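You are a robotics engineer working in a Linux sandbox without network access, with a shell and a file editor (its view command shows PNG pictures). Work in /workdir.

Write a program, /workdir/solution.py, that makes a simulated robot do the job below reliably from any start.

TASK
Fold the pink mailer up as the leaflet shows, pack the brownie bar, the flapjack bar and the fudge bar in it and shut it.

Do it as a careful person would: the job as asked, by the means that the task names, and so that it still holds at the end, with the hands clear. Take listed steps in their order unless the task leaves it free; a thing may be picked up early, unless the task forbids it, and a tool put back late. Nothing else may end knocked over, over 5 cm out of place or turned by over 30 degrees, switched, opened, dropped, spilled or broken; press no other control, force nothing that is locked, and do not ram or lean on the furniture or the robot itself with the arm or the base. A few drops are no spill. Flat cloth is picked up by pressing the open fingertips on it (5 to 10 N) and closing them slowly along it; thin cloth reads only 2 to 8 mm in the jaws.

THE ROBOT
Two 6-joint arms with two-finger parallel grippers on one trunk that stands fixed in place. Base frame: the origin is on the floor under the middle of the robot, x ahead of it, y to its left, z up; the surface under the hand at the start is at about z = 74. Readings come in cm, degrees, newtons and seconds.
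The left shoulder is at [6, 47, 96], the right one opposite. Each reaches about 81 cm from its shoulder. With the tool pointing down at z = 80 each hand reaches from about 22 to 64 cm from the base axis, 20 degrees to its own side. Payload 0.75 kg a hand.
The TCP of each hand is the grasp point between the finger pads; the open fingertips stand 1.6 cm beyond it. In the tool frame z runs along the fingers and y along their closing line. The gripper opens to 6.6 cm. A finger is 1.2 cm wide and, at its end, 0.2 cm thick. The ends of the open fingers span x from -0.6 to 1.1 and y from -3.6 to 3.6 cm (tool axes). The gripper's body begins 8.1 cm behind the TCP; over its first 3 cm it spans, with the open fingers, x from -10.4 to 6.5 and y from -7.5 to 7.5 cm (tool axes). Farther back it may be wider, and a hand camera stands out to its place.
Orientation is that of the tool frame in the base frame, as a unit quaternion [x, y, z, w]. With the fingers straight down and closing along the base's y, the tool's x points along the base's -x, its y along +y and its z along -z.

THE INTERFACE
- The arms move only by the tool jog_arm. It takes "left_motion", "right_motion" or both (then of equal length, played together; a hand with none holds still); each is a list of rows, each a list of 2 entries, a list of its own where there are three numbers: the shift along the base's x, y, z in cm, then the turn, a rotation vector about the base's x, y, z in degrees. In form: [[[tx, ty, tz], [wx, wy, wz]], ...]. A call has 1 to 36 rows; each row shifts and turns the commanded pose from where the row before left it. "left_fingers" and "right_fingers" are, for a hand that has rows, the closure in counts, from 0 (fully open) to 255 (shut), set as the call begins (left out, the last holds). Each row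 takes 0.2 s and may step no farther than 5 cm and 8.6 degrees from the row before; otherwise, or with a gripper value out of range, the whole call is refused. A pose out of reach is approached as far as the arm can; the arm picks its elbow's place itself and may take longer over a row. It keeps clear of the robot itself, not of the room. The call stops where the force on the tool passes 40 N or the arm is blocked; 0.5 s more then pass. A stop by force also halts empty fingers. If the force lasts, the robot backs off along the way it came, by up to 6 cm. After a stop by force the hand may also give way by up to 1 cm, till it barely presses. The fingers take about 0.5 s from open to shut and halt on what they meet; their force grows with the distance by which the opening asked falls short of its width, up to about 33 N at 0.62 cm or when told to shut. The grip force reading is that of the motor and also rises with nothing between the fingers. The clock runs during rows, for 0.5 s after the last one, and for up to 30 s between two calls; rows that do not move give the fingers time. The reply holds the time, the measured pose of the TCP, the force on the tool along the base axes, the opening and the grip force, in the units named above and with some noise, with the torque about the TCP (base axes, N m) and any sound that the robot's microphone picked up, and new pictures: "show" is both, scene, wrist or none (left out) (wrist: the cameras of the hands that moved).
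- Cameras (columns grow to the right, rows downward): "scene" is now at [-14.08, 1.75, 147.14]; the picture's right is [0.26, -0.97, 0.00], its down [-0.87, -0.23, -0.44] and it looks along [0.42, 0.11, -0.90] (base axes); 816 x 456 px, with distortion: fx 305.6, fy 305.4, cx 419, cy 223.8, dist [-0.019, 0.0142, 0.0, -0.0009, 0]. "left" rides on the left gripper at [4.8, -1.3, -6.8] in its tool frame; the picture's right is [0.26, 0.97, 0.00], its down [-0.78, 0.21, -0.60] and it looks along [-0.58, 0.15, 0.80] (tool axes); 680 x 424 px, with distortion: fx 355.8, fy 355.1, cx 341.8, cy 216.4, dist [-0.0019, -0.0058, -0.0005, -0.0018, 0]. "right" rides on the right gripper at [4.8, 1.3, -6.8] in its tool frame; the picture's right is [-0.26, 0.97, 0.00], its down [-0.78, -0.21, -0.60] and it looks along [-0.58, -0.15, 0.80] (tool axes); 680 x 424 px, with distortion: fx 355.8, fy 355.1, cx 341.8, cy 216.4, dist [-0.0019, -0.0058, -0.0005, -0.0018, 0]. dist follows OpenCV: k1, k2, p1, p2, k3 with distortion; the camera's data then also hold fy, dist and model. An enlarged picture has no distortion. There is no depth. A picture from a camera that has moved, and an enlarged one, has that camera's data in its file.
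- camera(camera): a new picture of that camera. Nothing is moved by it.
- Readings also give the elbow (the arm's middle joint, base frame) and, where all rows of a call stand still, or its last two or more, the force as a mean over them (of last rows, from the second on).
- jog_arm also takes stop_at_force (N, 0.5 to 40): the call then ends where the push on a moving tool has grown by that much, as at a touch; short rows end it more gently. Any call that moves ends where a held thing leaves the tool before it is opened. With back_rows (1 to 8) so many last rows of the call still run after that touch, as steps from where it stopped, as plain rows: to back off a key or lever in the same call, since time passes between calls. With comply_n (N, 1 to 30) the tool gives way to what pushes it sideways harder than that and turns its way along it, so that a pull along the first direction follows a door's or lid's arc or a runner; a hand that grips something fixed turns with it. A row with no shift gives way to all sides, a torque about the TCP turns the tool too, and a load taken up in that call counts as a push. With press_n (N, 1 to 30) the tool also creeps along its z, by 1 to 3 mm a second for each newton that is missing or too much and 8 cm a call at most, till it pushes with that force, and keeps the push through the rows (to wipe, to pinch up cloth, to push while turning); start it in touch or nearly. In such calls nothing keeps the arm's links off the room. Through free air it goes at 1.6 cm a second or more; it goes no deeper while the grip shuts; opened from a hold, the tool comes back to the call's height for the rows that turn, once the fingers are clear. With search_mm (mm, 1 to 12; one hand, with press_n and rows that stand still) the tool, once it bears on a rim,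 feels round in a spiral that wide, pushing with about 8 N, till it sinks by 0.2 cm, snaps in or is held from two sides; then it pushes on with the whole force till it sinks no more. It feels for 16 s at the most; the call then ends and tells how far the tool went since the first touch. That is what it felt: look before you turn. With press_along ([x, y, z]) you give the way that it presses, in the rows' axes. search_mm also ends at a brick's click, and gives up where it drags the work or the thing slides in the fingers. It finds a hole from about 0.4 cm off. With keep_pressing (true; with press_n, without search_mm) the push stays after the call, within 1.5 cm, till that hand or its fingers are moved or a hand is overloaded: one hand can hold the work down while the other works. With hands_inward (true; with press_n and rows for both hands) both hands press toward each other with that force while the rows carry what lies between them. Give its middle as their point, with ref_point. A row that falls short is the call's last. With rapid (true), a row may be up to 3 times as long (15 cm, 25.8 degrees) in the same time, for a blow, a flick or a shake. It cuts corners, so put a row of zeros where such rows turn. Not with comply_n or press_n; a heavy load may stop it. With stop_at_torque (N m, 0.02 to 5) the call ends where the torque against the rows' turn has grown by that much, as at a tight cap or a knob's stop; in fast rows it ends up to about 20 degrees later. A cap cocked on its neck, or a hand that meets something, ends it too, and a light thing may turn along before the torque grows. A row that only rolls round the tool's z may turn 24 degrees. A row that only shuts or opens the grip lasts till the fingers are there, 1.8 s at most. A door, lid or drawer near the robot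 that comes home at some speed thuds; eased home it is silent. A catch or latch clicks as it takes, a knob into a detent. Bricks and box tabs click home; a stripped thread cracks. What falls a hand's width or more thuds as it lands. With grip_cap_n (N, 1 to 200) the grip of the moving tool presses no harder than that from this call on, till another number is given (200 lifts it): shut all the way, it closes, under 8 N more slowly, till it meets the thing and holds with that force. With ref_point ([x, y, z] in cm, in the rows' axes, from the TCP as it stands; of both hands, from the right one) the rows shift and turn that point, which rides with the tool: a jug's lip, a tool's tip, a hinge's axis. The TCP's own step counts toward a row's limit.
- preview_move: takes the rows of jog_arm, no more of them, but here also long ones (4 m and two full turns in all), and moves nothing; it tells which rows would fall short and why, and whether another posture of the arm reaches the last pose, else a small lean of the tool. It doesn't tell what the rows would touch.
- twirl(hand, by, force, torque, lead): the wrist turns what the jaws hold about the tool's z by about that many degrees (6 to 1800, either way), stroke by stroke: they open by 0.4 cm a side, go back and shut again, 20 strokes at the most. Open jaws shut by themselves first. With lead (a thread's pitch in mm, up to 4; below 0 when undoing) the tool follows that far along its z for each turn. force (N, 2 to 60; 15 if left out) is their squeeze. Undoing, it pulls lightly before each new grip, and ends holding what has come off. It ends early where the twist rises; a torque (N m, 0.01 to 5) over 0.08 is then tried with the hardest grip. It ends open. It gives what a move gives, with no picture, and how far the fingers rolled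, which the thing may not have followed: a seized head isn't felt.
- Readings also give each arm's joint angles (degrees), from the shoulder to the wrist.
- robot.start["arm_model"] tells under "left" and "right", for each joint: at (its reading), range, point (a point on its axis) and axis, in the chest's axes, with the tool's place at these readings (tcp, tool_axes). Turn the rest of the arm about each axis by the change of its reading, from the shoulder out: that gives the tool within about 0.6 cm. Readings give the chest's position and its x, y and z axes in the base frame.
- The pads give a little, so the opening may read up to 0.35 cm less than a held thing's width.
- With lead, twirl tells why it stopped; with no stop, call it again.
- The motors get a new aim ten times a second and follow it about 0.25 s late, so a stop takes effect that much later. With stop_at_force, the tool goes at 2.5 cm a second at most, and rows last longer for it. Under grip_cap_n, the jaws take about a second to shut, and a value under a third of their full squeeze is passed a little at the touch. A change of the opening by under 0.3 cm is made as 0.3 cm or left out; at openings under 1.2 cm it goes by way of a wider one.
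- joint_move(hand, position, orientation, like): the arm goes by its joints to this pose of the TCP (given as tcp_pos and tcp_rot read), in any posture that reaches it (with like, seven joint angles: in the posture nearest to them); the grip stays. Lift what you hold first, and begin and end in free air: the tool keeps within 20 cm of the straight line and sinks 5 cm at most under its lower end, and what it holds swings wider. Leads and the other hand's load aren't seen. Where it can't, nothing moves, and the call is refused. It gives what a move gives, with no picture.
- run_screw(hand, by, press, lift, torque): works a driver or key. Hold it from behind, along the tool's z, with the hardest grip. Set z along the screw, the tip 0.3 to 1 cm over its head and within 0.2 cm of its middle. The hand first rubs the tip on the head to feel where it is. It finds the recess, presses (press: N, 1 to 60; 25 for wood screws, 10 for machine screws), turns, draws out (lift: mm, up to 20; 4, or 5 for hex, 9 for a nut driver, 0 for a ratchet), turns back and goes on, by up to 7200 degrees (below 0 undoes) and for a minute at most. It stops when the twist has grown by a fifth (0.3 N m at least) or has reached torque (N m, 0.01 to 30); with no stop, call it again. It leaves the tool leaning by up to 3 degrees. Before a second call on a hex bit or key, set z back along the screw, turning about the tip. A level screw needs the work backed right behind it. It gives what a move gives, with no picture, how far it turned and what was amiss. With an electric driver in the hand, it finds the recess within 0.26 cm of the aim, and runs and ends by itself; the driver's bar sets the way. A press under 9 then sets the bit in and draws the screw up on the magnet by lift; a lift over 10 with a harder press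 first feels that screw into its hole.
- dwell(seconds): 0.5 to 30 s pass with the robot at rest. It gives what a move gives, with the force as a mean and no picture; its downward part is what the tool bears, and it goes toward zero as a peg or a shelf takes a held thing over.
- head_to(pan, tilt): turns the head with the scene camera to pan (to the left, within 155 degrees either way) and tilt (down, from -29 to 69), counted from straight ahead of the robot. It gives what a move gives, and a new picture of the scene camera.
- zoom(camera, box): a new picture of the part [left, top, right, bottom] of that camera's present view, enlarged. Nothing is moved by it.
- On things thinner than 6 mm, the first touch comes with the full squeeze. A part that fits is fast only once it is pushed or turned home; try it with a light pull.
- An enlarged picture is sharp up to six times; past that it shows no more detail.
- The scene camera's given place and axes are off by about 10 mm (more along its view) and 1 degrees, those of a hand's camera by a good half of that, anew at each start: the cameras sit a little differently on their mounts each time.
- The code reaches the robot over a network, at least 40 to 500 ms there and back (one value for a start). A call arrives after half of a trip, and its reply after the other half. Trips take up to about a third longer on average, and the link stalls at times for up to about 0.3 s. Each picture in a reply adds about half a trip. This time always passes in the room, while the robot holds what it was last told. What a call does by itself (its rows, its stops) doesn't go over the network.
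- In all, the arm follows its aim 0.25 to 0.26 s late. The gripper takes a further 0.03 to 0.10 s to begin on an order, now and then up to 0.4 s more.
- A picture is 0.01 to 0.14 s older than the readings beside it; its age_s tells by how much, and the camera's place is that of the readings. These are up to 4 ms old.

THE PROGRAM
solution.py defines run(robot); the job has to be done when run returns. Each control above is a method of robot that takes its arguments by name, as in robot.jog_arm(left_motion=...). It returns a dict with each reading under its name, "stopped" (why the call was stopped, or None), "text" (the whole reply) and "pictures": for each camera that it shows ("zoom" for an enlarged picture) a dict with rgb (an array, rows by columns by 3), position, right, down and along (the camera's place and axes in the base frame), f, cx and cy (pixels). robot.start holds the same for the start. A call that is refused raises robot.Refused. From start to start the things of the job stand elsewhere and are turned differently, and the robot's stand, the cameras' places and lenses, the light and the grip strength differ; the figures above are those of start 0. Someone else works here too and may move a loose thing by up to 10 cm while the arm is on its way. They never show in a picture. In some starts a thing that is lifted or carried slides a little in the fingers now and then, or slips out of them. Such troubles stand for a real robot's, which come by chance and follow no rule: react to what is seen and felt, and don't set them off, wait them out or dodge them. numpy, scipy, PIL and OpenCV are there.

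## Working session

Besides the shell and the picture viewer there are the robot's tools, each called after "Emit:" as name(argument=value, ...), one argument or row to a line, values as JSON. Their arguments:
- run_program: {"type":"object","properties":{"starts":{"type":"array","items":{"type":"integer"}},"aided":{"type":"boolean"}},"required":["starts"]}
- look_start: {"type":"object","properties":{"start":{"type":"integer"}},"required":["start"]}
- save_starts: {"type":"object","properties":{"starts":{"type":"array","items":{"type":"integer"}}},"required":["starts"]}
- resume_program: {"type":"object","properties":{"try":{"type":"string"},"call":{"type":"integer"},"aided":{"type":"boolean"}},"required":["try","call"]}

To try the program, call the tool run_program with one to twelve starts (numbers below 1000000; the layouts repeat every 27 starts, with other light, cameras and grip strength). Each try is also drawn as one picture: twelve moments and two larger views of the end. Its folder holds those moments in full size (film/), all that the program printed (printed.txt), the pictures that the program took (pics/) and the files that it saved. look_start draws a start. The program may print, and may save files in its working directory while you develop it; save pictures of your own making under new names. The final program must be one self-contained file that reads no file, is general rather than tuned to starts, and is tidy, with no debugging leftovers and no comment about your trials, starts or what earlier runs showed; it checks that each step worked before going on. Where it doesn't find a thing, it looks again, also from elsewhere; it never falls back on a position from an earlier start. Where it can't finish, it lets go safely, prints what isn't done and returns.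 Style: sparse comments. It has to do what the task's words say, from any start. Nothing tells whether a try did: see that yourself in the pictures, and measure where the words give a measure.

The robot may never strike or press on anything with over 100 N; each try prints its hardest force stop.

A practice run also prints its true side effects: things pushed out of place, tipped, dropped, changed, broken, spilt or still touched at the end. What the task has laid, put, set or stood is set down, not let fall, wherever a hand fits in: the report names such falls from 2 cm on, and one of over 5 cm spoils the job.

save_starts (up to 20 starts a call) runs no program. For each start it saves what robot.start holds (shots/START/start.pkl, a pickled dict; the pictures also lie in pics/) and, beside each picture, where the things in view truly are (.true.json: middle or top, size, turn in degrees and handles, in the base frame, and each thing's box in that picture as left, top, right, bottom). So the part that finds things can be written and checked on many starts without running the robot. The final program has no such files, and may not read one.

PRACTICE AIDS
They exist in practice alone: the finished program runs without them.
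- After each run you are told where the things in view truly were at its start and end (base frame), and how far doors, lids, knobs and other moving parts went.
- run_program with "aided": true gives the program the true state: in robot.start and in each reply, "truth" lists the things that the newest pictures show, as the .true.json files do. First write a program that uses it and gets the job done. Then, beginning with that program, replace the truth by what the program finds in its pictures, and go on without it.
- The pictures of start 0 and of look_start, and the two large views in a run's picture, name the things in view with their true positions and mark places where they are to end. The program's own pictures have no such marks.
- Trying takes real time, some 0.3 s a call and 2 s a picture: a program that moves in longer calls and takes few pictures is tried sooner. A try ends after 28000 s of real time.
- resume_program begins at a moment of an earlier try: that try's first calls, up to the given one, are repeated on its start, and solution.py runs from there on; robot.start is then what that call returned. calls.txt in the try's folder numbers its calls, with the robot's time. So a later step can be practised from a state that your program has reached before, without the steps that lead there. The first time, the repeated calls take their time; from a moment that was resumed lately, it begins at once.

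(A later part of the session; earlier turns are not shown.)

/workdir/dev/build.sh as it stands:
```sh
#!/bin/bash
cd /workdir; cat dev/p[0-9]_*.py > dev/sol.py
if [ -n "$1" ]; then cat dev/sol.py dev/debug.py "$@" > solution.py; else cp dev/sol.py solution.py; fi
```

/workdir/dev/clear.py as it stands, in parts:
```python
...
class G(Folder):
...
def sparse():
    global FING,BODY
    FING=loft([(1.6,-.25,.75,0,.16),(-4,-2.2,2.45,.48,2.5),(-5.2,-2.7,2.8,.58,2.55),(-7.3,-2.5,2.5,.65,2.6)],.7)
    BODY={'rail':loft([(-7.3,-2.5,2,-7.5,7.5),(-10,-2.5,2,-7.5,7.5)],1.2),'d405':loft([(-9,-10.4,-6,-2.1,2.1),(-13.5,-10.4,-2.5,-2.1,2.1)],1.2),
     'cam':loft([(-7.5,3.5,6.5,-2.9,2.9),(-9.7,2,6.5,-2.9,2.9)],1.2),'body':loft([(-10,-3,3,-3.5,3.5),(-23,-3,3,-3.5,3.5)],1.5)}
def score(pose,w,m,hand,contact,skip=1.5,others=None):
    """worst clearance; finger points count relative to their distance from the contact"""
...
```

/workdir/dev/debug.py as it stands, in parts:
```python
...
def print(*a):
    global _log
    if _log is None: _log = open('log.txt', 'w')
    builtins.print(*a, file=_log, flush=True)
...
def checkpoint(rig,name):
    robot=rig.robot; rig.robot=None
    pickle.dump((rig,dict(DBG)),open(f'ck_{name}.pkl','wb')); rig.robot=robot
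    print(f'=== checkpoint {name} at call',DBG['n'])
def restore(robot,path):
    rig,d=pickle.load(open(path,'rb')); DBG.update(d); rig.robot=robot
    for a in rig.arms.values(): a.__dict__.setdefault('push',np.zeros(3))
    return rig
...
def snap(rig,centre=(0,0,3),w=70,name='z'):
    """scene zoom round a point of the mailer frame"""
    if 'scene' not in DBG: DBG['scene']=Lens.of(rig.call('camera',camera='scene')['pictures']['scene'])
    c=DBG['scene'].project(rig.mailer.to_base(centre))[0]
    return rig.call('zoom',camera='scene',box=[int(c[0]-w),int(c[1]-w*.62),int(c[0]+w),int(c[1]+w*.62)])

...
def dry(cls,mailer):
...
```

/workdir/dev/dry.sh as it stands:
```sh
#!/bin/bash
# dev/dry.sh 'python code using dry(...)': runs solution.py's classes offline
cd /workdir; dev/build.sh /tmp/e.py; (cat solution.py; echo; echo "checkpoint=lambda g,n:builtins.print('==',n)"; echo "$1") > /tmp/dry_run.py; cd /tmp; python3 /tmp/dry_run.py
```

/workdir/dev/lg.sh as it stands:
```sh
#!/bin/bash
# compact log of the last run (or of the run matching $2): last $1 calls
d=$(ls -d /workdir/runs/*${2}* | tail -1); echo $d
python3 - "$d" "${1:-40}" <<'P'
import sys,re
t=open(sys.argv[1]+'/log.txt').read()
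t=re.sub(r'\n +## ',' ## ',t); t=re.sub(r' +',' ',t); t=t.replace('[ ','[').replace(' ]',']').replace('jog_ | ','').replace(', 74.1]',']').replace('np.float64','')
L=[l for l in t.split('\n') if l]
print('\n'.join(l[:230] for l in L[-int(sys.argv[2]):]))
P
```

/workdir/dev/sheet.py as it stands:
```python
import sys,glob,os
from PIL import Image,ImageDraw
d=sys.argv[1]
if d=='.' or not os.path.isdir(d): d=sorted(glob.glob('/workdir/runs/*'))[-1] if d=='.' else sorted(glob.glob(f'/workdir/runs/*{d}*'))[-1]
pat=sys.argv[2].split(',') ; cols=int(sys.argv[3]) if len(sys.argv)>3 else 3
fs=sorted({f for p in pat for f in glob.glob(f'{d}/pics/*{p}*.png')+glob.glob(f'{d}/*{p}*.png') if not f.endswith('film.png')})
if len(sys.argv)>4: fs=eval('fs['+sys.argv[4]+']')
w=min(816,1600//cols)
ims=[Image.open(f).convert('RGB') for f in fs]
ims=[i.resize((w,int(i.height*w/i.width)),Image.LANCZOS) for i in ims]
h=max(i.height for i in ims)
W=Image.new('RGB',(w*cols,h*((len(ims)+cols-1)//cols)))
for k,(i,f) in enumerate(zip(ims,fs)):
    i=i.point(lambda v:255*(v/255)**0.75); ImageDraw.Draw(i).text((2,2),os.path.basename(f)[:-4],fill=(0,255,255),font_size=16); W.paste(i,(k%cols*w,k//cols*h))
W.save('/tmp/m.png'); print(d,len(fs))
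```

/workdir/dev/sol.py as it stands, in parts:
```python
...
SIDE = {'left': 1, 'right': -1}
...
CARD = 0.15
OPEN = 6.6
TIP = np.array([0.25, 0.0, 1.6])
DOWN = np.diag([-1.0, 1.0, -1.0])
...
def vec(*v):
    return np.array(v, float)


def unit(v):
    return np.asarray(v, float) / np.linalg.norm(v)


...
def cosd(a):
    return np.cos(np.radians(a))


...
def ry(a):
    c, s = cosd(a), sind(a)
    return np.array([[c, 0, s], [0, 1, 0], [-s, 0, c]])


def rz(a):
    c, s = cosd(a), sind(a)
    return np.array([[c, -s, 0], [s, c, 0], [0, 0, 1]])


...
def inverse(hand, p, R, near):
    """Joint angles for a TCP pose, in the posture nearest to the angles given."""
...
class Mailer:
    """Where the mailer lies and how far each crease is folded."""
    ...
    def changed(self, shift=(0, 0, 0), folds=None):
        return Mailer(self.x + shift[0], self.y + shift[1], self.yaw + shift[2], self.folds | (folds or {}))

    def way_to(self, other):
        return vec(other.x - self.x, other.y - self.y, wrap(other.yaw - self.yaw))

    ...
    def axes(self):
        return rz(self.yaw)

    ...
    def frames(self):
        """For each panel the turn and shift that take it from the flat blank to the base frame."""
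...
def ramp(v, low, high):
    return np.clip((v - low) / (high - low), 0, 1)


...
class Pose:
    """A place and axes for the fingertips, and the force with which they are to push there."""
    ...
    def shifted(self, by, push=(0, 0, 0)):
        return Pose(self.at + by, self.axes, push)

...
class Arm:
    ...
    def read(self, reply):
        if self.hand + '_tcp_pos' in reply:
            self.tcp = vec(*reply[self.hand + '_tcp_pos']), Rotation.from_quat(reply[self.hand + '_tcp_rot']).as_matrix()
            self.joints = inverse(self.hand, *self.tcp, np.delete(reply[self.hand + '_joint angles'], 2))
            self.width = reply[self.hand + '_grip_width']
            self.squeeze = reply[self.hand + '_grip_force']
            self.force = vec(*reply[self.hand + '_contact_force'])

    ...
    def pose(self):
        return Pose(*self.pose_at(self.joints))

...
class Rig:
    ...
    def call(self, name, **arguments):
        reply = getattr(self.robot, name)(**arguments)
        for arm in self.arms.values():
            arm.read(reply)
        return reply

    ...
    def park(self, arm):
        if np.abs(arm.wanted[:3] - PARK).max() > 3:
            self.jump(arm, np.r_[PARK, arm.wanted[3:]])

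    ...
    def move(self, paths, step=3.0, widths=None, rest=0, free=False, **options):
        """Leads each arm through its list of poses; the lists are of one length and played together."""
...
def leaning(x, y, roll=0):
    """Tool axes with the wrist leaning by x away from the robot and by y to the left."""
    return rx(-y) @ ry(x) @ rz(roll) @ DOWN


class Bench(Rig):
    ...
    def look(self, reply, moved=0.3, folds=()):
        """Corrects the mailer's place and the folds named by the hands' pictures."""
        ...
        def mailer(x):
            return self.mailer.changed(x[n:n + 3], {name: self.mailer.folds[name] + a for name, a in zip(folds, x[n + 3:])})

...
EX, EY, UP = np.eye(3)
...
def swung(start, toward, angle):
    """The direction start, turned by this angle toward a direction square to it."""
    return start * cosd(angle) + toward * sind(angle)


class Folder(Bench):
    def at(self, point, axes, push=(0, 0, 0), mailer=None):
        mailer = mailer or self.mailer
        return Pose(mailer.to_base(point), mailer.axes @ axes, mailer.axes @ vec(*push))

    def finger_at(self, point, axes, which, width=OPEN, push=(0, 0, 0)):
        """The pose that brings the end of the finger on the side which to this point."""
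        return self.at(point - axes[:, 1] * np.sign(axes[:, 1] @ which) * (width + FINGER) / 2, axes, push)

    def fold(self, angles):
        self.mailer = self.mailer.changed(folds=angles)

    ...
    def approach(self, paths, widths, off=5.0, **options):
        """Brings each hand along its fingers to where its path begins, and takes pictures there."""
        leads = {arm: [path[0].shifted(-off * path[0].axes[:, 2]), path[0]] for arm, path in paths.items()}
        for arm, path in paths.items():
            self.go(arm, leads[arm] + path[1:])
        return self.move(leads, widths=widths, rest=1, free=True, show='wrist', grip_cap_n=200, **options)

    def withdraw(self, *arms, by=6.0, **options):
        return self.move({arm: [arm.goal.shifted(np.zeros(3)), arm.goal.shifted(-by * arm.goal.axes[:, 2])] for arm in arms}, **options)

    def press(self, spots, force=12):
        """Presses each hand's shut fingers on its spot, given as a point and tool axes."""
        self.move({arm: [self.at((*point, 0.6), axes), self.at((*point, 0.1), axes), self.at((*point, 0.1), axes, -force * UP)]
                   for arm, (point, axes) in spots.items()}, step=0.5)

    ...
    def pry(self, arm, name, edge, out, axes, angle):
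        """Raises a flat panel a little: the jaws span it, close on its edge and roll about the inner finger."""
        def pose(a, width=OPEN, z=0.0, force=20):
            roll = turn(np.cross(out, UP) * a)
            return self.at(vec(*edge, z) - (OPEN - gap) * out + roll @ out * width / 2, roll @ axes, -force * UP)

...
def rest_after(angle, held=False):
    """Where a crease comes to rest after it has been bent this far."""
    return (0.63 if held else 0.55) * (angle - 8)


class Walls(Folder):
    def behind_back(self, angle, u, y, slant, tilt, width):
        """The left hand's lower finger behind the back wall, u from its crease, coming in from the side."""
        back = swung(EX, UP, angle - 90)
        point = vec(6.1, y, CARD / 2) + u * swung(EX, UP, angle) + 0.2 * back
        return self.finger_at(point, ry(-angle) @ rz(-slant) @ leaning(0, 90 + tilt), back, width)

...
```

```bash
cd /workdir; dev/lg.sh 120 | grep -v "near . rows" | cut -c1-200; python3 dev/sheet.py . zoom 3
```

```text
/workdir/runs/035_start26
#71 t160 l [4.02 20.04 9.02] e[0.02 0.04 0.02] F[-0. -2. 3.] w6.60/0 | r [0.14 -20.03 8.99] e[0.14 -0.03 -0.01] F[0. 1. 3.] w6.56/0 ## [[28.6, 2.6] 1 t0] 
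 look [-0.02 0.05 -0.18] arm [0.02 0.03 0.01] [55, 60] {} [28.14 2.69 0.75]
#72 t162 l [3.97 19.99 4.16] e[-0.03 -0.01 0.16] F[1. -1. 4.] w0.00/24 | r [-0.09 -20.27 4.18] e[-0.09 -0.27 0.18] F[2. 1. 4.] w0.00/24
#73 t165 l [3.87 20.14 0.14] e[-0.13 0.14 0.04] F[-3. 2. 11.] w0.00/25 | r [-0.11 -20.04 0.07] e[-0.11 -0.04 -0.03] F[-1. -2. 14.] w0.00/24
#74 t167 l [0.05 21.21 0.15] e[0.24 0.04 0.05] F[8. -3. 4.] w0.00/24 | r [0.49 -19.38 0.07] e[-0.41 -0.38 -0.03] F[-8. -11. 16.] w0.00/24
#75 t169 l [-0.52 21.31 1.89] e[-0.33 0.13 -0.11] F[1. 0. -7.] w0.00/24 | r [0.8 -19.1 1.66] e[-0.1 -0.09 -0.34] F[-0. -1. -6.] w0.00/25
#76 t171 l [-0.38 21.05 8.99] e[-0.2 -0.13 -0.01] F[-1. 0. -6.] w6.60/0 | r [0.66 -19.09 8.77] e[-0.24 -0.09 -0.23] F[1. -2. -6.] w6.60/0 ## [[27.7, 3.2] 5 t0] 
 look [0.74 -0.21 -2.88] arm [0.03 0.02 0.03] [56, 65] {} [27.24 3.29 5.12]
=== checkpoint b at call 77
#79 t177 l [18.22 11.55 1.26] e[-0.38 0.16 -0.16] F[-9. 8. 2.] w6.60/0 ## [[27.7, 3.2] 5 t0] 
 look [0.07 -0.03 0.07] arm [-0. 0. 0.04] [33] {} [27.31 3.27 5.19]
#80 t180 l [18.62 11.1 0.05] e[0.02 -0.3 0.13] F[-2. 1. 19.] w6.56/0
#81 t186 l [18.63 11.07 0.05] e[0.03 -0.33 0.12] F[-2. 0. 18.] w6.46/5
#82 t190 l [18.65 10.92 1.09] e[0.05 -0.27 0.15] F[-7. 8. 14.] w6.27/4
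#83 t191 l [18.69 10.85 1.57] e[0.09 -0.05 -0.05] F[-10. 12. 11.] w5.46/0
#84 t193 l [18.71 11.21 5.57] e[0.11 -0.01 -0.26] F[12. -13. -4.] w6.60/0
#90 t208 l [18.71 14.57 5.63] e[0.11 0.01 0.36] F[-8. 3. 5.] w6.60/0 | r [-1.86 -7.65 2.44] e[0.14 0.35 -0.06] F[-4. -6. 6.] w0.00/21 ## [[27.8, 2.9] 5 t0] lw=7.3
 look [-0.1 -0.03 -0.6] arm [0.04 0. -0.01] [59, 27] {'left wing': (6.3)} [27.21 3.24 4.59]
#91 t211 r [-1.82 -7.9 0.09] e[0.18 0.1 -0.01] F[2. 3. 8.] w0.00/21
#92 t214 l [18.52 9.07 3.07] e[-0.08 0.01 -0.04] F[-8. 5. 4.] w6.60/0
#93 t214 came ## [[27.9, 2.9] 5 t0] B=1.4 lw=18
#94 t214 zoom ## [[27.9, 2.9] 5 t0] B=1.4 lw=18
#95 t218 l [12.36 7.55 4.83] e[0.19 0.29 -0.58] F[5. -1. 1.] w6.60/0
#96 t218 zoom ## [[27.9, 2.9, 74.3] 4 t1] B=12 Lid=2.7 rfe=1.2 rbe=0.6 ro=1.2 lw=20
#97 t222 l [7.75 8.69 5.78] e[1.02 0.66 -0.74] F[9. 0. -10.] w6.60/0
#98 t222 zoom ## [[27.2, 3.1, 74.9] 8 t5] B=26 rfe=4.8 rbe=3.1 ro=4.9 lw=14
#99 t226 l [4.28 8.32 4.83] e[0.61 0.12 -0.31] F[5. -0. 4.] w2.48/1
#100 t226 zoom ## [[26.2, 3.2] 13 t0] B=74 Lid=1.3 rfe=1.3 ro=0.6 lw=11
#101 t247 dwel
#102 t250 l [8.79 8.35 4.99] e[0.08 0.15 -0.27] F[-8. 4. 6.] w2.47/0
#103 t252 l [9.41 17.94 8.56] e[0.31 0.1 -0.51] F[6. -2. -8.] w6.60/0
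#104 t254 r [-2.51 -12.79 3.61] e[0.02 -0.49 -0.65] F[4. 6. -10.] w0.00/22
#105 t254 zoom ## [[27.1, -2.0, 76.8] 8 t6] F=-8.5 B=31 rfe=-5.2 lt=0.3 ro=-2.0 lw=9.6
 near r jump park<go<approach B60 cam/plate=1.0
#112 t270 l [3.06 19.93 8.92] e[0.06 -0.07 -0.08] F[1. -2. 4.] w6.60/0 | r [-0.27 -20.66 8.66] e[-0.27 -0.66 -0.34] F[-0. -0. 2.] w6.58/0 ## [[32.4, -10.0, 76.8] 11 t26] F=-1.0 B=28 rfe=-1.4 lbe=0.4 l
 look [0. 0. 0.] arm [0. 0. 0.] [0, 0] {} [27.21 3.24 4.59]
#113 t272 l [2.92 19.9 4.13] e[-0.08 -0.1 0.13] F[2. -2. 4.] w0.00/23 | r [0.32 -20.15 4.26] e[0.32 -0.15 0.26] F[2. 1. 3.] w0.00/24
#114 t275 l [2.89 20.08 -0.05] e[-0.11 0.08 -0.15] F[1. -2. 18.] w0.00/25 | r [0.13 -20.23 0.05] e[0.13 -0.23 -0.05] F[-2. -3. 12.] w0.00/24
#115 t277 l [3.11 20.14 -0.06] e[-7.45 1.95 -0.16] F[-10. 8. 18.] w0.00/0 | r [2.45 -20.43 0.07] e[-8.89 1.48 -0.03] F[9. 4. 0.] w0.00/25 STOP stopped in row 4 (left hand): the force on the tool passe
#116 t280 l [10.61 17.7 2.09] e[0.05 -0.49 0.09] F[-0. -0. -6.] w0.00/0 | r [11.13 -21.63 2.32] e[-0.21 0.28 0.32] F[3. 1. -6.] w0.00/24
#117 t281 l [10.65 17.71 9.07] e[0.08 -0.48 0.07] F[-1. 1. -6.] w6.58/0 | r [11.09 -21.78 9.24] e[-0.26 0.13 0.24] F[-0. 1. -6.] w6.58/0 ## [[34.8, -10.1] 17 t0] B=29 Lid=-1.3 li=0.5 rt=1.0 ri=1.1 lw=
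 look [0. 0. 0.] arm [0. 0. 0.] [0, 0] {} [36.8 2. 10.]
=== checkpoint c at call 118
#122 t292 l [-8.72 0.01 1.4] e[-0.12 0.01 -0.02] F[-1. 1. 3.] w6.58/0 ## [[34.8, -10.1] 17 t0] B=29 Lid=-1.3 lfe=0.3 lbe=0.4 lo=2.0 lt=0.3 li=0.5 lw=9.3
 look [-0.66 -0.08 1.73] arm [0.01 0. -0.] [2] {} [36.14 1.92 11.73]
#123 t295 l [-8.66 -0.05 0.28] e[-0.06 -0.05 0.35] F[-1. 10. 27.] w6.56/0
#124 t297 l [-9.15 -0.07 0.26] e[-0.55 -0.07 0.33] F[-4. 16. 26.] w5.47/0
#125 t300 l [-8.16 0.22 4.24] e[-0.12 0.22 -0.73] F[-2. 2. -6.] w6.58/0
 near l jump go<approach<pry B60 LIMIT [4. 59. 170.] [5. 61. 171.]
#127 t302 l [-8.83 -0.03 1.54] e[-0.13 -0.03 0.13] F[-1. 1. 3.] w6.58/0 ## [[35.0, -10.5] 17 t0] B=29 Lid=-1.3 lbe=0.4 lo=1.9 lt=0.3 li=0.5 lw=9.3
 look [0.13 0.02 0.18] arm [-0. -0. 0.] [2] {} [36.27 1.94 11.91]
#128 t305 l [-8.72 -0.14 0.28] e[-0.03 -0.14 0.37] F[-2. 8. 27.] w6.58/0
#129 t307 l [-9.33 -0.2 0.25] e[-0.64 -0.2 0.35] F[-4. 10. 28.] w5.25/1
#130 t310 l [-8.04 0.15 4.12] e[-0.02 0.15 -0.84] F[-1. -1. -5.] w6.56/0
#132 t312 l [-8.57 0.07 1.44] e[-0.02 0.07 -0.01] F[1. -3. 4.] w6.56/0 ## [[35.2, -10.9] 18 t0] B=29 Lid=-1.3 lbe=0.4 lo=1.7 lt=0.3 li=0.5 lw=9.3
 look [0.04 0. -0.05] arm [-0. -0. 0.] [2] {} [36.3 1.94 11.87]
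#133 t315 l [-8.61 0.04 0.23] e[-0.06 0.04 0.29] F[-4. 14. 27.] w6.56/1
#134 t318 l [-9.17 0.01 0.21] e[-0.62 0.01 0.27] F[-4. 14. 28.] w5.37/2
#135 t320 l [-8.17 -0.05 4.17] e[-0.24 -0.05 -0.81] F[-1. 1. -6.] w6.58/0
 near l jump go<approach<pry B60 LIMIT [3. 59. 169.] [5. 61. 172.]
#137 t322 l [-8.5 0.04 1.01] e[0.09 0.04 -0.38] F[-1. 5. 3.] w6.58/0 ## [[35.6, -11.7] 18 t0] B=29 Lid=-1.3 lbe=0.4 lo=0.4 lt=0.3 li=0.5 lw=9.3
 look [0. 0. 0.] arm [0. 0. 0.] [0] {} [36.3 1.94 11.87]
#138 t325 l [-8.33 -0.21 0.32] e[0.27 -0.21 0.44] F[-0. 4. 22.] w6.56/0
#139 t327 l [-8.89 -0.24 0.29] e[-0.3 -0.24 0.4] F[-3. 7. 23.] w5.34/0
#140 t330 l [-7.98 -0.05 4.58] e[-0.01 -0.05 -0.38] F[-0. 2. -5.] w6.60/0
 near l jump go<approach<pry B60 LIMIT [4. 60. 170.] [4. 61. 171.]
#142 t332 l [-8.71 -0.24 1.65] e[0.09 -0.24 0.23] F[0. -2. 4.] w6.60/0 ## [[35.5, -11.7] 17 t0] B=29 Lid=-1.3 lbe=0.4 lo=0.4 lt=0.3 li=0.5 lw=9.3
 look [0. 0. 0.] arm [0. 0. 0.] [0] {} [36.3 1.94 11.87]
#143 t335 l [-8.83 0.08 0.28] e[-0.03 0.08 0.35] F[-1. 7. 27.] w6.60/0
#144 t338 l [-9.53 0. 0.22] e[-0.73 0. 0.3] F[-2. 2. 28.] w5.12/1
#145 t340 l [-8.36 0.09 4.37] e[-0.3 0.09 -0.6] F[-1. 1. -6.] w6.60/0
#147 t343 l [-8.6 0.13 1.57] e[0.05 0.13 0.1] F[-0. 0. 3.] w6.60/0 ## [[35.7, -12.1] 17 t0] B=29 Lid=-1.3 lbe=0.4 lo=0.4 lt=0.3 li=0.5 lw=9.3
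 look [0. 0. 0.] arm [0. 0. 0.] [0] {} [36.3 1.94 11.87]
#148 t346 l [-8.58 0.16 0.25] e[0.07 0.16 0.28] F[-1. 10. 27.] w6.60/0
#149 t348 l [-9.18 0.11 0.18] e[-0.53 0.11 0.22] F[-5. 16. 28.] w5.39/2
#150 t352 l [-8.82 -0.06 1.02] e[-0.89 -0.06 0.23] F[-8. 15. 21.] w5.19/0
#151 t354 l [-8.3 -0.07 4.8] e[-0.28 -0.07 -0.6] F[7. -16. -3.] w6.58/0
 near l jump go<approach<pry B60 LIMIT [4. 60. 162.] [14. 66. 171.]
#153 t357 l [-8.62 -0.07 1.49] e[-0.12 -0.07 0.07] F[-0. 1. 4.] w6.58/0 ## [[36.7, -12.4] 17 t0] B=30 Lid=-1.3 lbe=0.4 lt=0.4 li=0.5 lw=9.3
 look [0. 0. 0.] arm [0. 0. 0.] [0] {} [36.3 1.94 11.87]
#154 t360 l [-8.63 -0.04 0.27] e[-0.13 -0.04 0.36] F[-3. 14. 29.] w6.58/0
#155 t362 l [-9.16 -0.09 0.24] e[-0.66 -0.09 0.33] F[-2. 3. 31.] w5.47/1
#156 t364 l [-8.17 0.23 4.22] e[-0.24 0.23 -0.75] F[-1. 1. -6.] w6.56/0
 near l jump go<approach<pry B60 LIMIT [3. 59. 170.] [5. 61. 172.]
#158 t367 l [-8.64 -0.07 1.25] e[0.06 -0.07 -0.11] F[-0. -1. 3.] w6.56/0 ## [[36.8, -12.6] 17 t0] B=30 Lid=-1.3 lbe=0.4 lt=0.4 li=0.5 lw=9.3
 look [0. 0. 0.] arm [0. 0. 0.] [0] {} [36.3 1.94 11.87]
#159 t370 l [-8.65 -0.04 0.34] e[0.05 -0.04 0.48] F[1. 5. 29.] w6.54/0
#160 t372 l [-9.22 -0.06 0.29] e[-0.52 -0.06 0.43] F[-2. 3. 28.] w5.36/1
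#161 t374 l [-8.38 0.09 4.18] e[-0.3 0.09 -0.76] F[-0. 2. -6.] w6.56/0
/workdir/runs/035_start26 5
```

View /tmp/m.png

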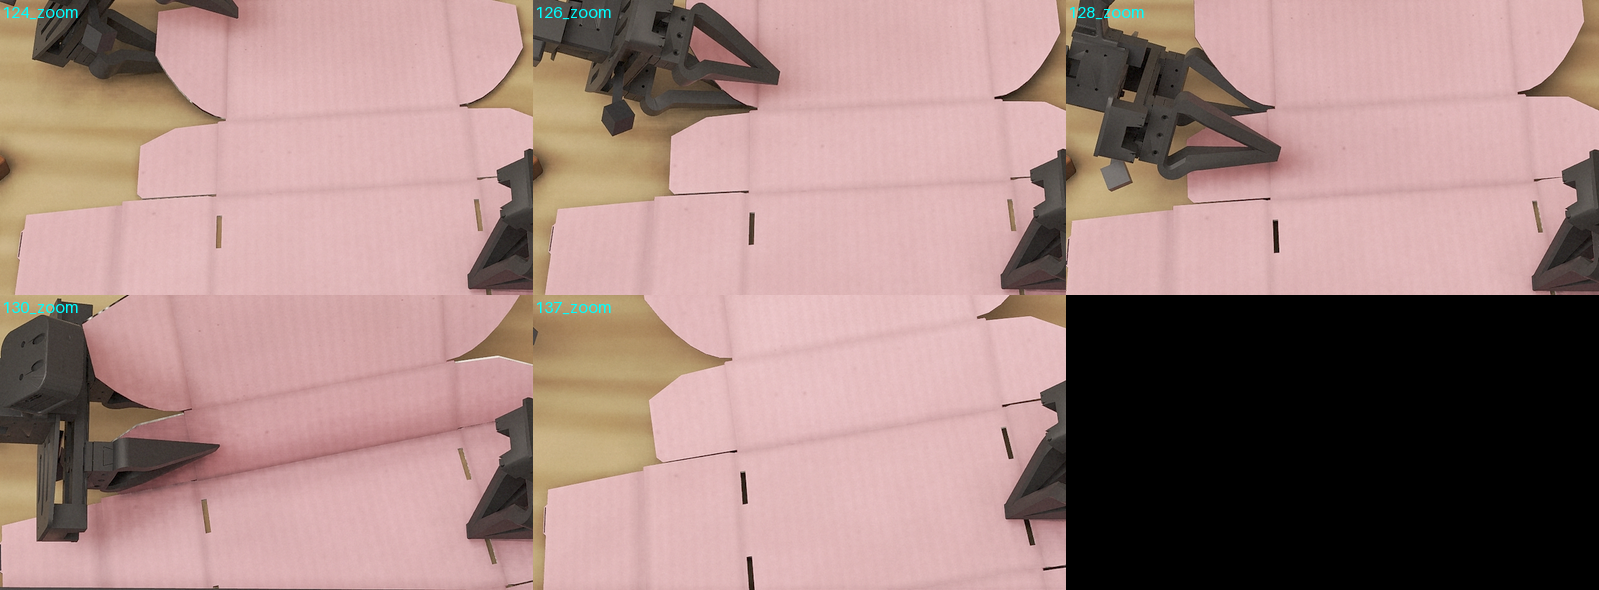

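```bash
cd /workdir
cat > dev/p6_walls.py <<'E'


# ---------------------------------------------------------------- the front and back walls

def rest_after(angle, held=False):
    """Where a crease comes to rest after it has been bent this far."""
    return (0.63 if held else 0.55) * (angle - 8)


def carried(pose, before, after, name):
    """Where a pose gets to that rides on a panel while the mailer changes."""
    (R0, t0), (R1, t1) = before.frames()[name], after.frames()[name]
    return Pose(t1 + R1 @ R0.T @ (pose.at - t0), R1 @ R0.T @ pose.axes)


class Walls(Folder):

    def behind_back(self, angle, u, y, slant, tilt, width):
        """The left hand's lower finger behind the back wall, u from its crease, coming in from the side."""
        back = swung(EX, UP, angle - 90)
        point = vec(6.1, y, CARD / 2) + u * swung(EX, UP, angle) + 0.08 * back
        return self.finger_at(point, ry(-angle) @ rz(-slant) @ leaning(0, 90 + tilt), back, width)

    def raise_back(self, target):
        left, right = self.arms.values()
        self.pry(left, 'left wing', (18.6, 14.35), EY, DOWN, 30)
        hold = (0, -3), leaning(0, -35)

        def scoop():
            return [self.finger_at(vec(18.6, y, z), leaning(0, 55), EY) for y, z in ((16.5, 2.5), (15.2, 0.25), (13.3, 0.25), (11, 0.35))]

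        def lift():
            return [self.behind_back(*stage, OPEN) for stage in ((3, 11.5, 10, 0, -33), (12, 9, 9.3, 5, -28), (20, 7.5, 8.6, 14, -22),
                                                                 (30, 5.8, 8.4, 26, -14))]

        closing = ((38, 5.0, 8.6, 34, -7, 4.4), (45, 4.9, 8.9, 38, -2, 2.2), (50, 4.9, 9.0, 38, 0, 1.0), (54, 4.9, 9.0, 38, 0, 0))

        def swing(grip, start):
            way = start.way_to(target)
            stages = [start.changed(way * ramp(angle, 58, 100), {'back': angle}) for angle in np.linspace(start.folds['back'], 141, 14)]
            return stages, [carried(grip, start, stage, 'back').shifted(0.15 * UP) for stage in stages]

        plan = scoop() + lift() + swing(self.behind_back(*closing[-1]), self.mailer.changed(folds={'back': 54}))[1]
        reply = self.approach({left: plan, right: [self.at((*hold[0], 2.5), hold[1])]}, {left: OPEN, right: 0})
        self.look(reply, 0.6, ['left wing'])
        self.press({right: hold}, 20)
        self.move({left: scoop()[1:] + lift()[:2]}, step=0.8, free=True)
        self.move({left: lift()[2:]}, step=1.0, free=True)
        self.fold({'back': 30})
        snap(self, (10, 5, 3))
        for stage in closing:
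            self.fold({'back': stage[0]})
            self.move({left: [self.behind_back(*stage)]}, step=1.0, widths={left: stage[-1]}, rest=1, free=stage[-1] > 0)
        snap(self, (10, 5, 3))
        grip = left.pose
        self.withdraw(right, by=8)
        self.park(right)
        stages, poses = swing(grip, self.mailer)
        for part in (slice(0, 4), slice(4, 8), slice(8, 12), slice(12, 14)):
            self.move({left: poses[part]}, step=1.2, free=True, rest=1)
            self.mailer = stages[part][-1]
            snap(self, (3, 0, 3))
        self.call('dwell', seconds=30)
        back = [carried(poses[-1], self.mailer, self.mailer.changed(folds={'back': a}), 'back') for a in np.linspace(135, 84, 8)]
        self.move({left: back}, step=1.2, free=True)
        self.fold({'back': 84})
        self.move({left: [left.goal]}, widths={left: 3})
        self.withdraw(left, by=9)
        snap(self, (3, 0, 3))
E
cat > /tmp/e.py <<'E'
def steps(g):
    L,R=g.arms.values()
    g.raise_back(Mailer(40.5,4,0))
    checkpoint(g,'c')
def run(robot):
    g=restore(robot,'../035_start26/ck_b.pkl'); g.__class__=Walls
    steps(g)
E
dev/dry.sh "g=dry(Walls,Mailer(27.3,3.3,5)); steps(g); print(g.arms['left'].wanted)"
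```

```text
   near l rows raise_back B38 rail/l.wing=0.2 d405/l.wing=0.4
   near l rows raise_back B45 rail/l.wing=0.1 d405/l.wing=0.4
   near l rows raise_back B50 rail/l.wing=0.1 d405/l.wing=0.4
   near l rows raise_back B54 d405/l.wing=0.3 rail/l.wing=0.3
   near l rows raise_back B54 rail/l.wing=0.1 d405/l.wing=0.4
   near l rows raise_back B74 rail/l.wing=0.1 d405/l.wing=0.1
   near l rows raise_back B101 d405/l.wing=0.3 rail/l.wing=0.3
   near l rows raise_back B128 rail/table=0.1 rail/l.wing=0.2 d405/l.wing=0.3
   near l rows raise_back B141 rail/l.wing=0.1 d405/l.wing=0.4
   near l rows raise_back B84 d405/l.wing=0.3 rail/l.wing=0.5
   near l rows withdraw<raise_back B84 d405/l.wing=0.3 rail/l.wing=0.5
== c
[  13.11   33.93   96.91 -116.34  -60.78   66.62]
```

```bash
cd /workdir; sed -i "s/(50, 4.9, 9.0, 38, 0, 1.0), (54, 4.9, 9.0, 38, 0, 0))/(50, 5.0, 9.3, 38, 0, 1.0), (54, 5.1, 9.6, 38, 0, 0))/" dev/p6_walls.py; dev/build.sh /tmp/e.py
python3 - <<'E'
p='/workdir/dev/lg.sh'; s=open(p).read()
s=s.replace("L=[l for l in t.split('\\n') if l]","t=re.sub(r'#\\d+ t\\d+ came.*\\n','',t); t=re.sub(r' t\\d+ ',' ',t); t=re.sub(r'(\\d\\.\\d)\\d(?=[ \\]])',r'\\1',t) if len(sys.argv)>3 else t; t=t.replace('. ',' ').replace('.]',']')\nL=[l for l in t.split('\\n') if l and 'near l rows' not in l and 'near r rows' not in l]")
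s=s.replace("l[:230]","l[:200]")
open(p,'w').write(s)
E
```

```text
(no output)
```

Emit:
resume_program(
  try="035_start26",
  call=77,
  aided=true,
)

```text
start 26: the program ran to its end; ended at 278 s after 37 calls; force stops 0; side effects: none; picture: runs/036_start26/film.png
truly, at the start (base frame, cm): pink mailer middle [31.5, -3.0, 74.1], turned -87.0 degrees; brownie bar middle [32.6, 32.6, 74.9], turned 144.0 degrees; pink mailer inside top [31.9, -2.9, 74.2], turned -87.0 degrees; flapjack bar middle [30.5, -34.2, 74.8], turned 31.0 degrees; fudge bar middle [51.3, -31.8, 74.8], turned 109.0 degrees; pink mailer left outer wall middle [30.9, 9.8, 74.1], turned to 0.0 degrees (shut 90.0, open 0.0); pink mailer left back ear middle [40.1, 9.5, 74.1], turned to 0.0 degrees (shut 90.0, open 0.0); pink mailer left wall top middle [30.7, 13.2, 74.1], turned to 0.0 degrees (shut 90.0, open 0.0); pink mailer left inner wall middle [30.6, 16.6, 74.1], turned to 0.0 degrees (shut 90.0, open 0.0); pink mailer back wall middle [40.8, -2.5, 74.1], turned to -0.0 degrees (shut 90.0, open 0.0); pink mailer left front ear middle [21.8, 8.6, 74.1], turned to -0.0 degrees (shut 90.0, open 0.0); pink mailer left lid wing middle [49.6, 9.1, 74.1], turned to 0.0 degrees (shut 90.0, open 0.0); pink mailer right inner wall middle [32.5, -22.6, 74.1], turned to 0.0 degrees (shut 90.0, open 0.0); pink mailer right wall top middle [32.3, -19.2, 74.1], turned to 0.0 degrees (shut 90.0, open 0.0); pink mailer front wall middle [22.3, -3.4, 74.1], turned to 0.0 degrees (shut 90.0, open 0.0); pink mailer right outer wall middle [32.2, -15.7, 74.1], turned to 0.0 degrees (shut 90.0, open 0.0)
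truly, at the end (base frame, cm): pink mailer middle [41.1, 4.0, 74.1], turned -91.0 degrees; brownie bar middle [32.6, 32.6, 74.9], turned 144.0 degrees; pink mailer inside top [41.5, 4.0, 74.2], turned -91.0 degrees; flapjack bar middle [30.5, -34.2, 74.8], turned 31.0 degrees; fudge bar middle [51.3, -31.8, 74.8], turned 109.0 degrees; pink mailer left lid wing middle [49.2, 15.1, 86.5], turned to 8.8 degrees (shut 90.0, open 0.0); pink mailer left back ear middle [47.8, 16.0, 77.1], turned to 1.0 degrees (shut 90.0, open 0.0); pink mailer left wall top middle [41.2, 20.3, 74.2], turned to 0.0 degrees (shut 90.0, open 0.0); pink mailer left inner wall middle [41.3, 23.6, 74.2], turned to 0.0 degrees (shut 90.0, open 0.0); pink mailer left outer wall middle [41.2, 16.8, 74.1], turned to 0.5 degrees (shut 90.0, open 0.0); pink mailer lid middle [49.4, 3.9, 86.3], turned to -0.6 degrees (shut 90.0, open 0.0); pink mailer back wall middle [47.7, 4.0, 77.3], turned to 79.8 degrees (shut 90.0, open 0.0); pink mailer left front ear middle [32.0, 16.2, 74.2], turned to 1.3 degrees (shut 90.0, open 0.0); pink mailer tuck flap middle [51.1, 3.9, 95.0], turned to 0.1 degrees (shut 90.0, open 0.0); pink mailer front wall middle [31.8, 4.1, 74.2], turned to 1.2 degrees (shut 90.0, open 0.0); pink mailer right lid wing middle [49.3, -7.2, 86.4], turned to 0.0 degrees (shut 90.0, open 0.0)
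truly, parts that move: pink mailer left outer wall turns from 90 (shut) to 0 (open) degrees: 0 at the start, 0 to 1.5 on the way, 0.5 at the end; pink mailer left back ear turns from 90 (shut) to 0 (open) degrees: 0 at the start, -1.5 to 2.5 on the way, 1 at the end; pink mailer left wall top turns from 90 (shut) to 0 (open) degrees: 0 at the start, 0 to 0 on the way, 0 at the end; pink mailer left inner wall turns from 90 (shut) to 0 (open) degrees: 0 at the start, 0 to 0 on the way, 0 at the end; pink mailer back wall turns from 90 (shut) to 0 (open) degrees: -0 at the start, -0 to 139.9 on the way, 79.8 at the end; pink mailer left front ear turns from 90 (shut) to 0 (open) degrees: -0 at the start, -0 to 1.3 on the way, 1.3 at the end; pink mailer left lid wing turns from 90 (shut) to 0 (open) degrees: 0 at the start, 0 to 23.6 on the way, 8.8 at the end; pink mailer right inner wall turns from 90 (shut) to 0 (open) degrees: 0 at the start, 0 to 0.1 on the way, 0.1 at the end
```

```bash
cd /workdir; dev/lg.sh 34; python3 dev/sheet.py . zoom 4
```

```text
/workdir/runs/036_start26
#79 l [18.42 11.52 1.33] e[-0.18 0.12 -0.1] F[-6 5 4] w6.60/0 ## [[27.7, 3.2] 5 t0] 
 look [0.05 0.03 -0.07] arm [-0 -0 0.03] [33] {} [27.29 3.32 5.06]
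#80 l [18.62 11.2 0.04] e[0.02 -0.2 0.11] F[2 -2 19] w6.54/0
#81 l [18.6 11.11 0.06] e[-0 -0.29 0.13] F[-5 3 18] w6.32/9
#82 l [18.63 10.92 1.06] e[0.03 -0.21 0.14] F[-6 9 15] w6.24/6
#83 l [18.62 10.64 1.53] e[0.02 -0.2 -0.05] F[-10 13 11] w5.25/0
#84 l [18.64 11.23 5.46] e[0.04 0.08 -0.35] F[12 -13 -4] w6.56/0
#89 l [18.54 14.62 5.5] e[-0.06 0.05 0.23] F[-7 3 6] w6.56/0 | r [0.11 -2.74 2.37] e[0.11 0.26 -0.13] F[-4 -6 6] w0.00/24 ## [[27.8, 2.9] 5 t0] lw=11
 look [-0.02 -0.13 -0.24] arm [0.03 -0.01 0.01] [54, 19] {'left wing': (10.1)} [27.27 3.19 4.81]
#90 r [-0.19 -2.88 0.08] e[-0.19 0.12 -0.02] F[-4 -3 15] w0.00/24
#91 l [14.39 7.99 4.26] e[0.23 0.27 -0.5] F[9 -3 -9] w6.58/0
#92 l [10.12 8 5.52] e[0.9 0.33 -0.05] F[-3 4 4] w6.60/1
#94 zoom ## [[27.8, 3.0] 5 t0] B=27 Lid=1.2 lw=16
#95 l [8.61 8.51 4.67] e[0.04 0.14 -0.11] F[-6 3 5] w4.44/2
#96 l [8.7 8.88 4.27] e[-0.07 0.01 -0.03] F[-7 2 5] w2.26/1
#97 l [8.84 9.18 4.09] e[-0.1 -0.12 -0.14] F[9 -5 -8] w0.95/1
#98 l [8.69 9.37 4.05] e[-0.4 -0.23 -0.15] F[9 -7 -5] w0.10/31
#99 zoom ## [[27.7, 3.0] 6 t0] B=53 Lid=-1.5 rfe=0.3 lbe=-0.5 ro=0.3 lw=6.4
#100 r [0.05 -7.69 6.05] e[0.05 -0.1 -0.61] F[5 7 -7] w0.00/24
#102 l [12.04 8.76 5.02] e[-0.51 -0.26 0.17] F[-1 -0 -4] w0.12/31
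#103 zoom ## [[32.2, 3.0, 74.3] 4 t1] F=1.3 B=71 Lid=-1.5 lfe=0.3 lbe=-1.5 lo=0.4 lw=7.1
#104 l [13.01 8.89 4.94] e[-0.62 -0.29 0.11] F[-9 3 7] w0.12/31
#105 zoom ## [[40.2, 3.5, 74.3] 1 t1] F=1.3 B=98 Lid=-1.5 lfe=1.3 lbe=-1.5 lo=1.4 lw=7.1
#106 l [3.04 9.14 4.01] e[0.02 -0.23 0.17] F[3 -2 4] w0.10/31
#107 zoom ## [[40.8, 3.8, 74.3] -1 t1] F=1.3 B=127 Lid=-1.3 lfe=1.3 lbe=-0.8 lo=1.0 lw=6.6
#108 l [2.39 9.27 3.29] e[0.12 -0.1 0.26] F[4 -2 6] w0.12/32
#109 zoom ## [[40.9, 3.9, 74.2] -1 t1] F=1.3 B=139 Lid=-0.6 lfe=1.3 lbe=-1.0 lo=0.7 lw=7.3
#110 dwel
#111 l [6.71 9.49 4.94] e[0.23 0.11 0.04] F[-10 3 5] w0.10/31
#112 l [6.71 9.6 4.76] e[0.23 0.23 -0.14] F[-9 2 4] w3.01/0
#113 l [7.03 16.48 10.03] e[-0.08 0.03 -0.4] F[11 -3 -6] w3.01/0
#114 zoom ## [[41.1, 4.0] -1 t0] F=1.2 B=80 Lid=-0.6 lfe=1.3 lbe=1.0 lo=0.5 lw=8.8
=== checkpoint c at call 114
/workdir/runs/036_start26 7
```

View /tmp/m.png

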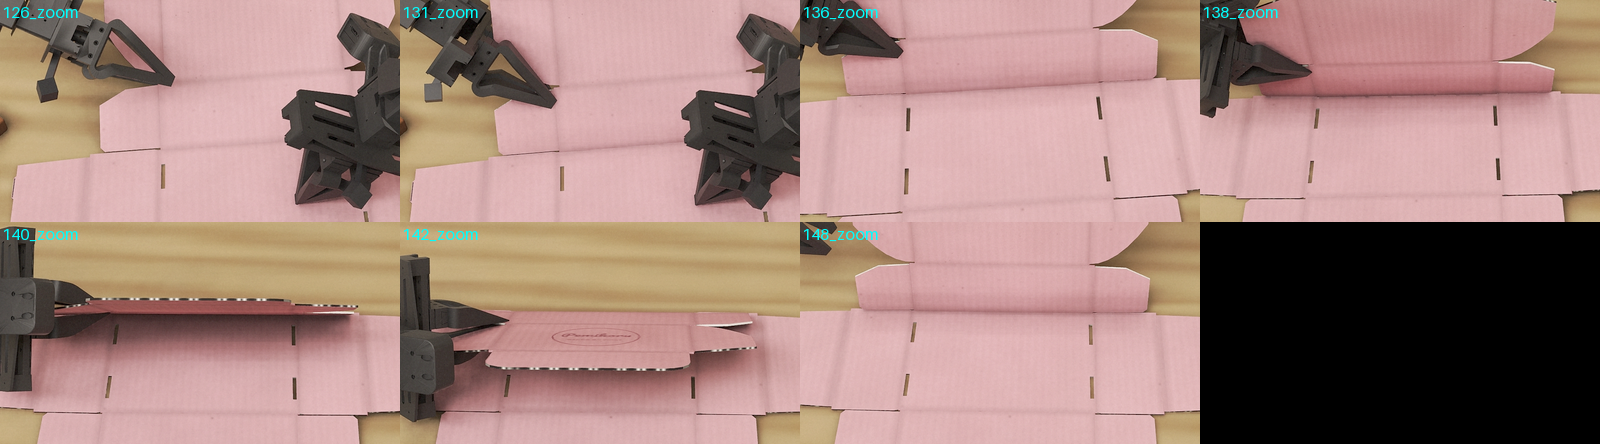

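```bash
cd /workdir
cat > /tmp/t.py <<'E'
import clear
from clear import *
sparse()
def best(ms,hand,Xs,Ys,z=0.1,w=0,pitches=range(-45,16,10),leans=range(0,49,12),rolls=range(-180,180,30),n=6):
    s=SIDE[hand]; res=[]
    for X,Y,a,b,r in itertools.product(Xs,Ys,pitches,leans,rolls):
        A=leaning(a,s*b,s*r)
        if A[2,2]>-cosd(48): continue
        v=9
        for m in ms:
            p=G(m).at((X,s*Y,z),A); v=min(v,score(p,w,m,hand,p.at))
            if v<-0.2: break
        else:
            q=inverse(hand,p.at-p.axes@TIP,p.axes,vec(45,10,80,0,60,0)); res.append((round(float(v),2),X,Y,a,b,r,q[3:].round().tolist()))
    for r in sorted(res,reverse=True)[:n]: print(r)
    print()
best([Mailer(41,4,0,{'back':84,'front':F}) for F in (165,150,135,120,105,90)],'right',(2,3,4),(4,7),pitches=(-30,-20,-10,0),leans=(20,30,40),n=8)
# ear pushing, shut finger, both walls up
def ear_point(wall,e,r,z,off=0.25):
    k=1 if wall=='back' else -1
    d=swung(EY,-k*EX,e); return vec(6.1*k,9.35,z)+r*d+off*swung(EY,-k*EX,e-90)
for wall in ('back','front'):
  for e in (0,40,80,120,145,165):
    m=Mailer(41,2,0,{'back':84,'front':88,f'left {wall} ear':e,**({'left back ear':90,'right back ear':90} if wall=='front' else {})}); res=[]
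    c=ear_point(wall,e,4.6,1.5); n=unit(c-ear_point(wall,e,4.6,1.5,0))
    for a,b,r in itertools.product(range(-50,51,10),range(-10,51,10),range(-180,180,30)):
        A=leaning(a,b,r)
        if A[2,2]>-cosd(55) or -A[:,2]@n<0.2: continue
        p=G(m).at(c,A); res.append((round(float(score(p,0,m,'left',p.at)),1),a,b,r))
    print(wall,e,sorted(res,reverse=True)[:7])
E
time dev/py /tmp/t.py
```

```text
(-0.04, 4, 7, -20, 20, -180, [-8.0, 22.0, -120.0])
(-0.08, 4, 4, -20, 20, -180, [-9.0, 26.0, -117.0])
(-0.13, 3, 7, -10, 30, 120, [37.0, 23.0, 136.0])
(-0.16, 3, 7, 0, 40, 0, [60.0, 36.0, -9.0])
(-0.19, 2, 7, 0, 40, 0, [62.0, 35.0, -10.0])

back 0 [(-0.1, 40, 40, 150), (-0.1, 40, 40, 120), (-0.1, 30, 40, -60), (-0.1, 20, 50, -30), (-0.2, 40, 40, 90), (-0.2, 40, 40, -90), (-0.2, 40, 40, -150)]
back 40 [(1.0, 10, 50, -30), (0.9, 10, 50, 150), (0.7, 20, 50, -30), (0.7, 20, 50, -60), (0.6, 40, 40, -150), (0.5, 40, 40, -60), (0.5, 30, 40, -60)]
back 80 [(1.5, 0, 50, -180), (1.4, 0, 50, 0), (1.3, 10, 50, -90), (1.3, -10, 50, 150), (1.2, 10, 50, -180), (1.2, -10, 50, 0), (1.1, -10, 50, -180)]
back 120 [(1.1, -10, 50, -150), (1.0, -10, 40, 120), (0.8, -10, 40, -150), (0.7, -10, 50, 150), (0.6, 0, 50, 0), (0.5, -10, 50, 30), (0.5, -10, 40, 30)]
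back 145 [(0.7, -40, 10, -180), (0.4, -30, 40, -180), (0.2, -20, 20, 150), (0.2, -20, 20, -150), (0.2, -30, 10, 150), (0.2, -40, 20, -180), (0.1, -10, 50, -150)]
back 165 [(0.4, -30, 0, 150), (0.3, -30, 10, -150), (0.3, -30, 10, -180), (0.3, -40, 10, -180), (0.3, -40, 0, -180), (0.3, -40, -10, -180), (0.2, -30, 0, -180)]
front 0 [(1.1, -50, 0, 0), (0.9, -40, 30, 90), (0.9, -40, 30, -90), (0.9, -40, 20, 90), (0.9, -40, 20, -90), (0.9, -40, 10, 90), (0.9, -40, 10, -90)]
front 40 [(1.5, -40, 40, -60), (1.4, -40, 30, 30), (1.4, -40, 30, -150), (1.2, -20, 50, -120), (1.2, -30, 40, 30), (1.2, -30, 40, -150), (1.1, -30, 40, 60)]
front 80 [(1.4, 10, 50, -150), (1.4, 0, 50, 0), (1.4, 0, 50, -150), (1.4, 0, 50, -180), (1.4, -10, 50, -90), (1.3, -20, 50, -30), (1.2, 0, 50, 30)]
front 120 [(1.0, 0, 50, 150), (0.6, 0, 50, -120), (0.5, 0, 50, -150), (0.5, 0, 40, 150), (0.4, 0, 50, 120), (0.4, 0, 50, 60), (0.4, 0, 50, 30)]
front 145 [(0.3, 10, 40, 120), (0.3, 10, 40, -60), (0.1, 10, 50, -90), (0.1, 10, 50, -150), (0.1, 10, 40, 30), (0.1, 10, 30, 120), (0.1, 10, 30, -60)]
front 165 [(-0.0, 20, 50, 120), (0.0, 20, 50, -60), (-0.1, 20, 40, 120), (-0.2, 20, 50, -180), (-0.2, 20, 30, 120), (-0.2, 20, 30, -60), (-0.2, 20, 20, 60)]
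real	0m11.805s
user	0m11.824s
sys	0m0.072s
```

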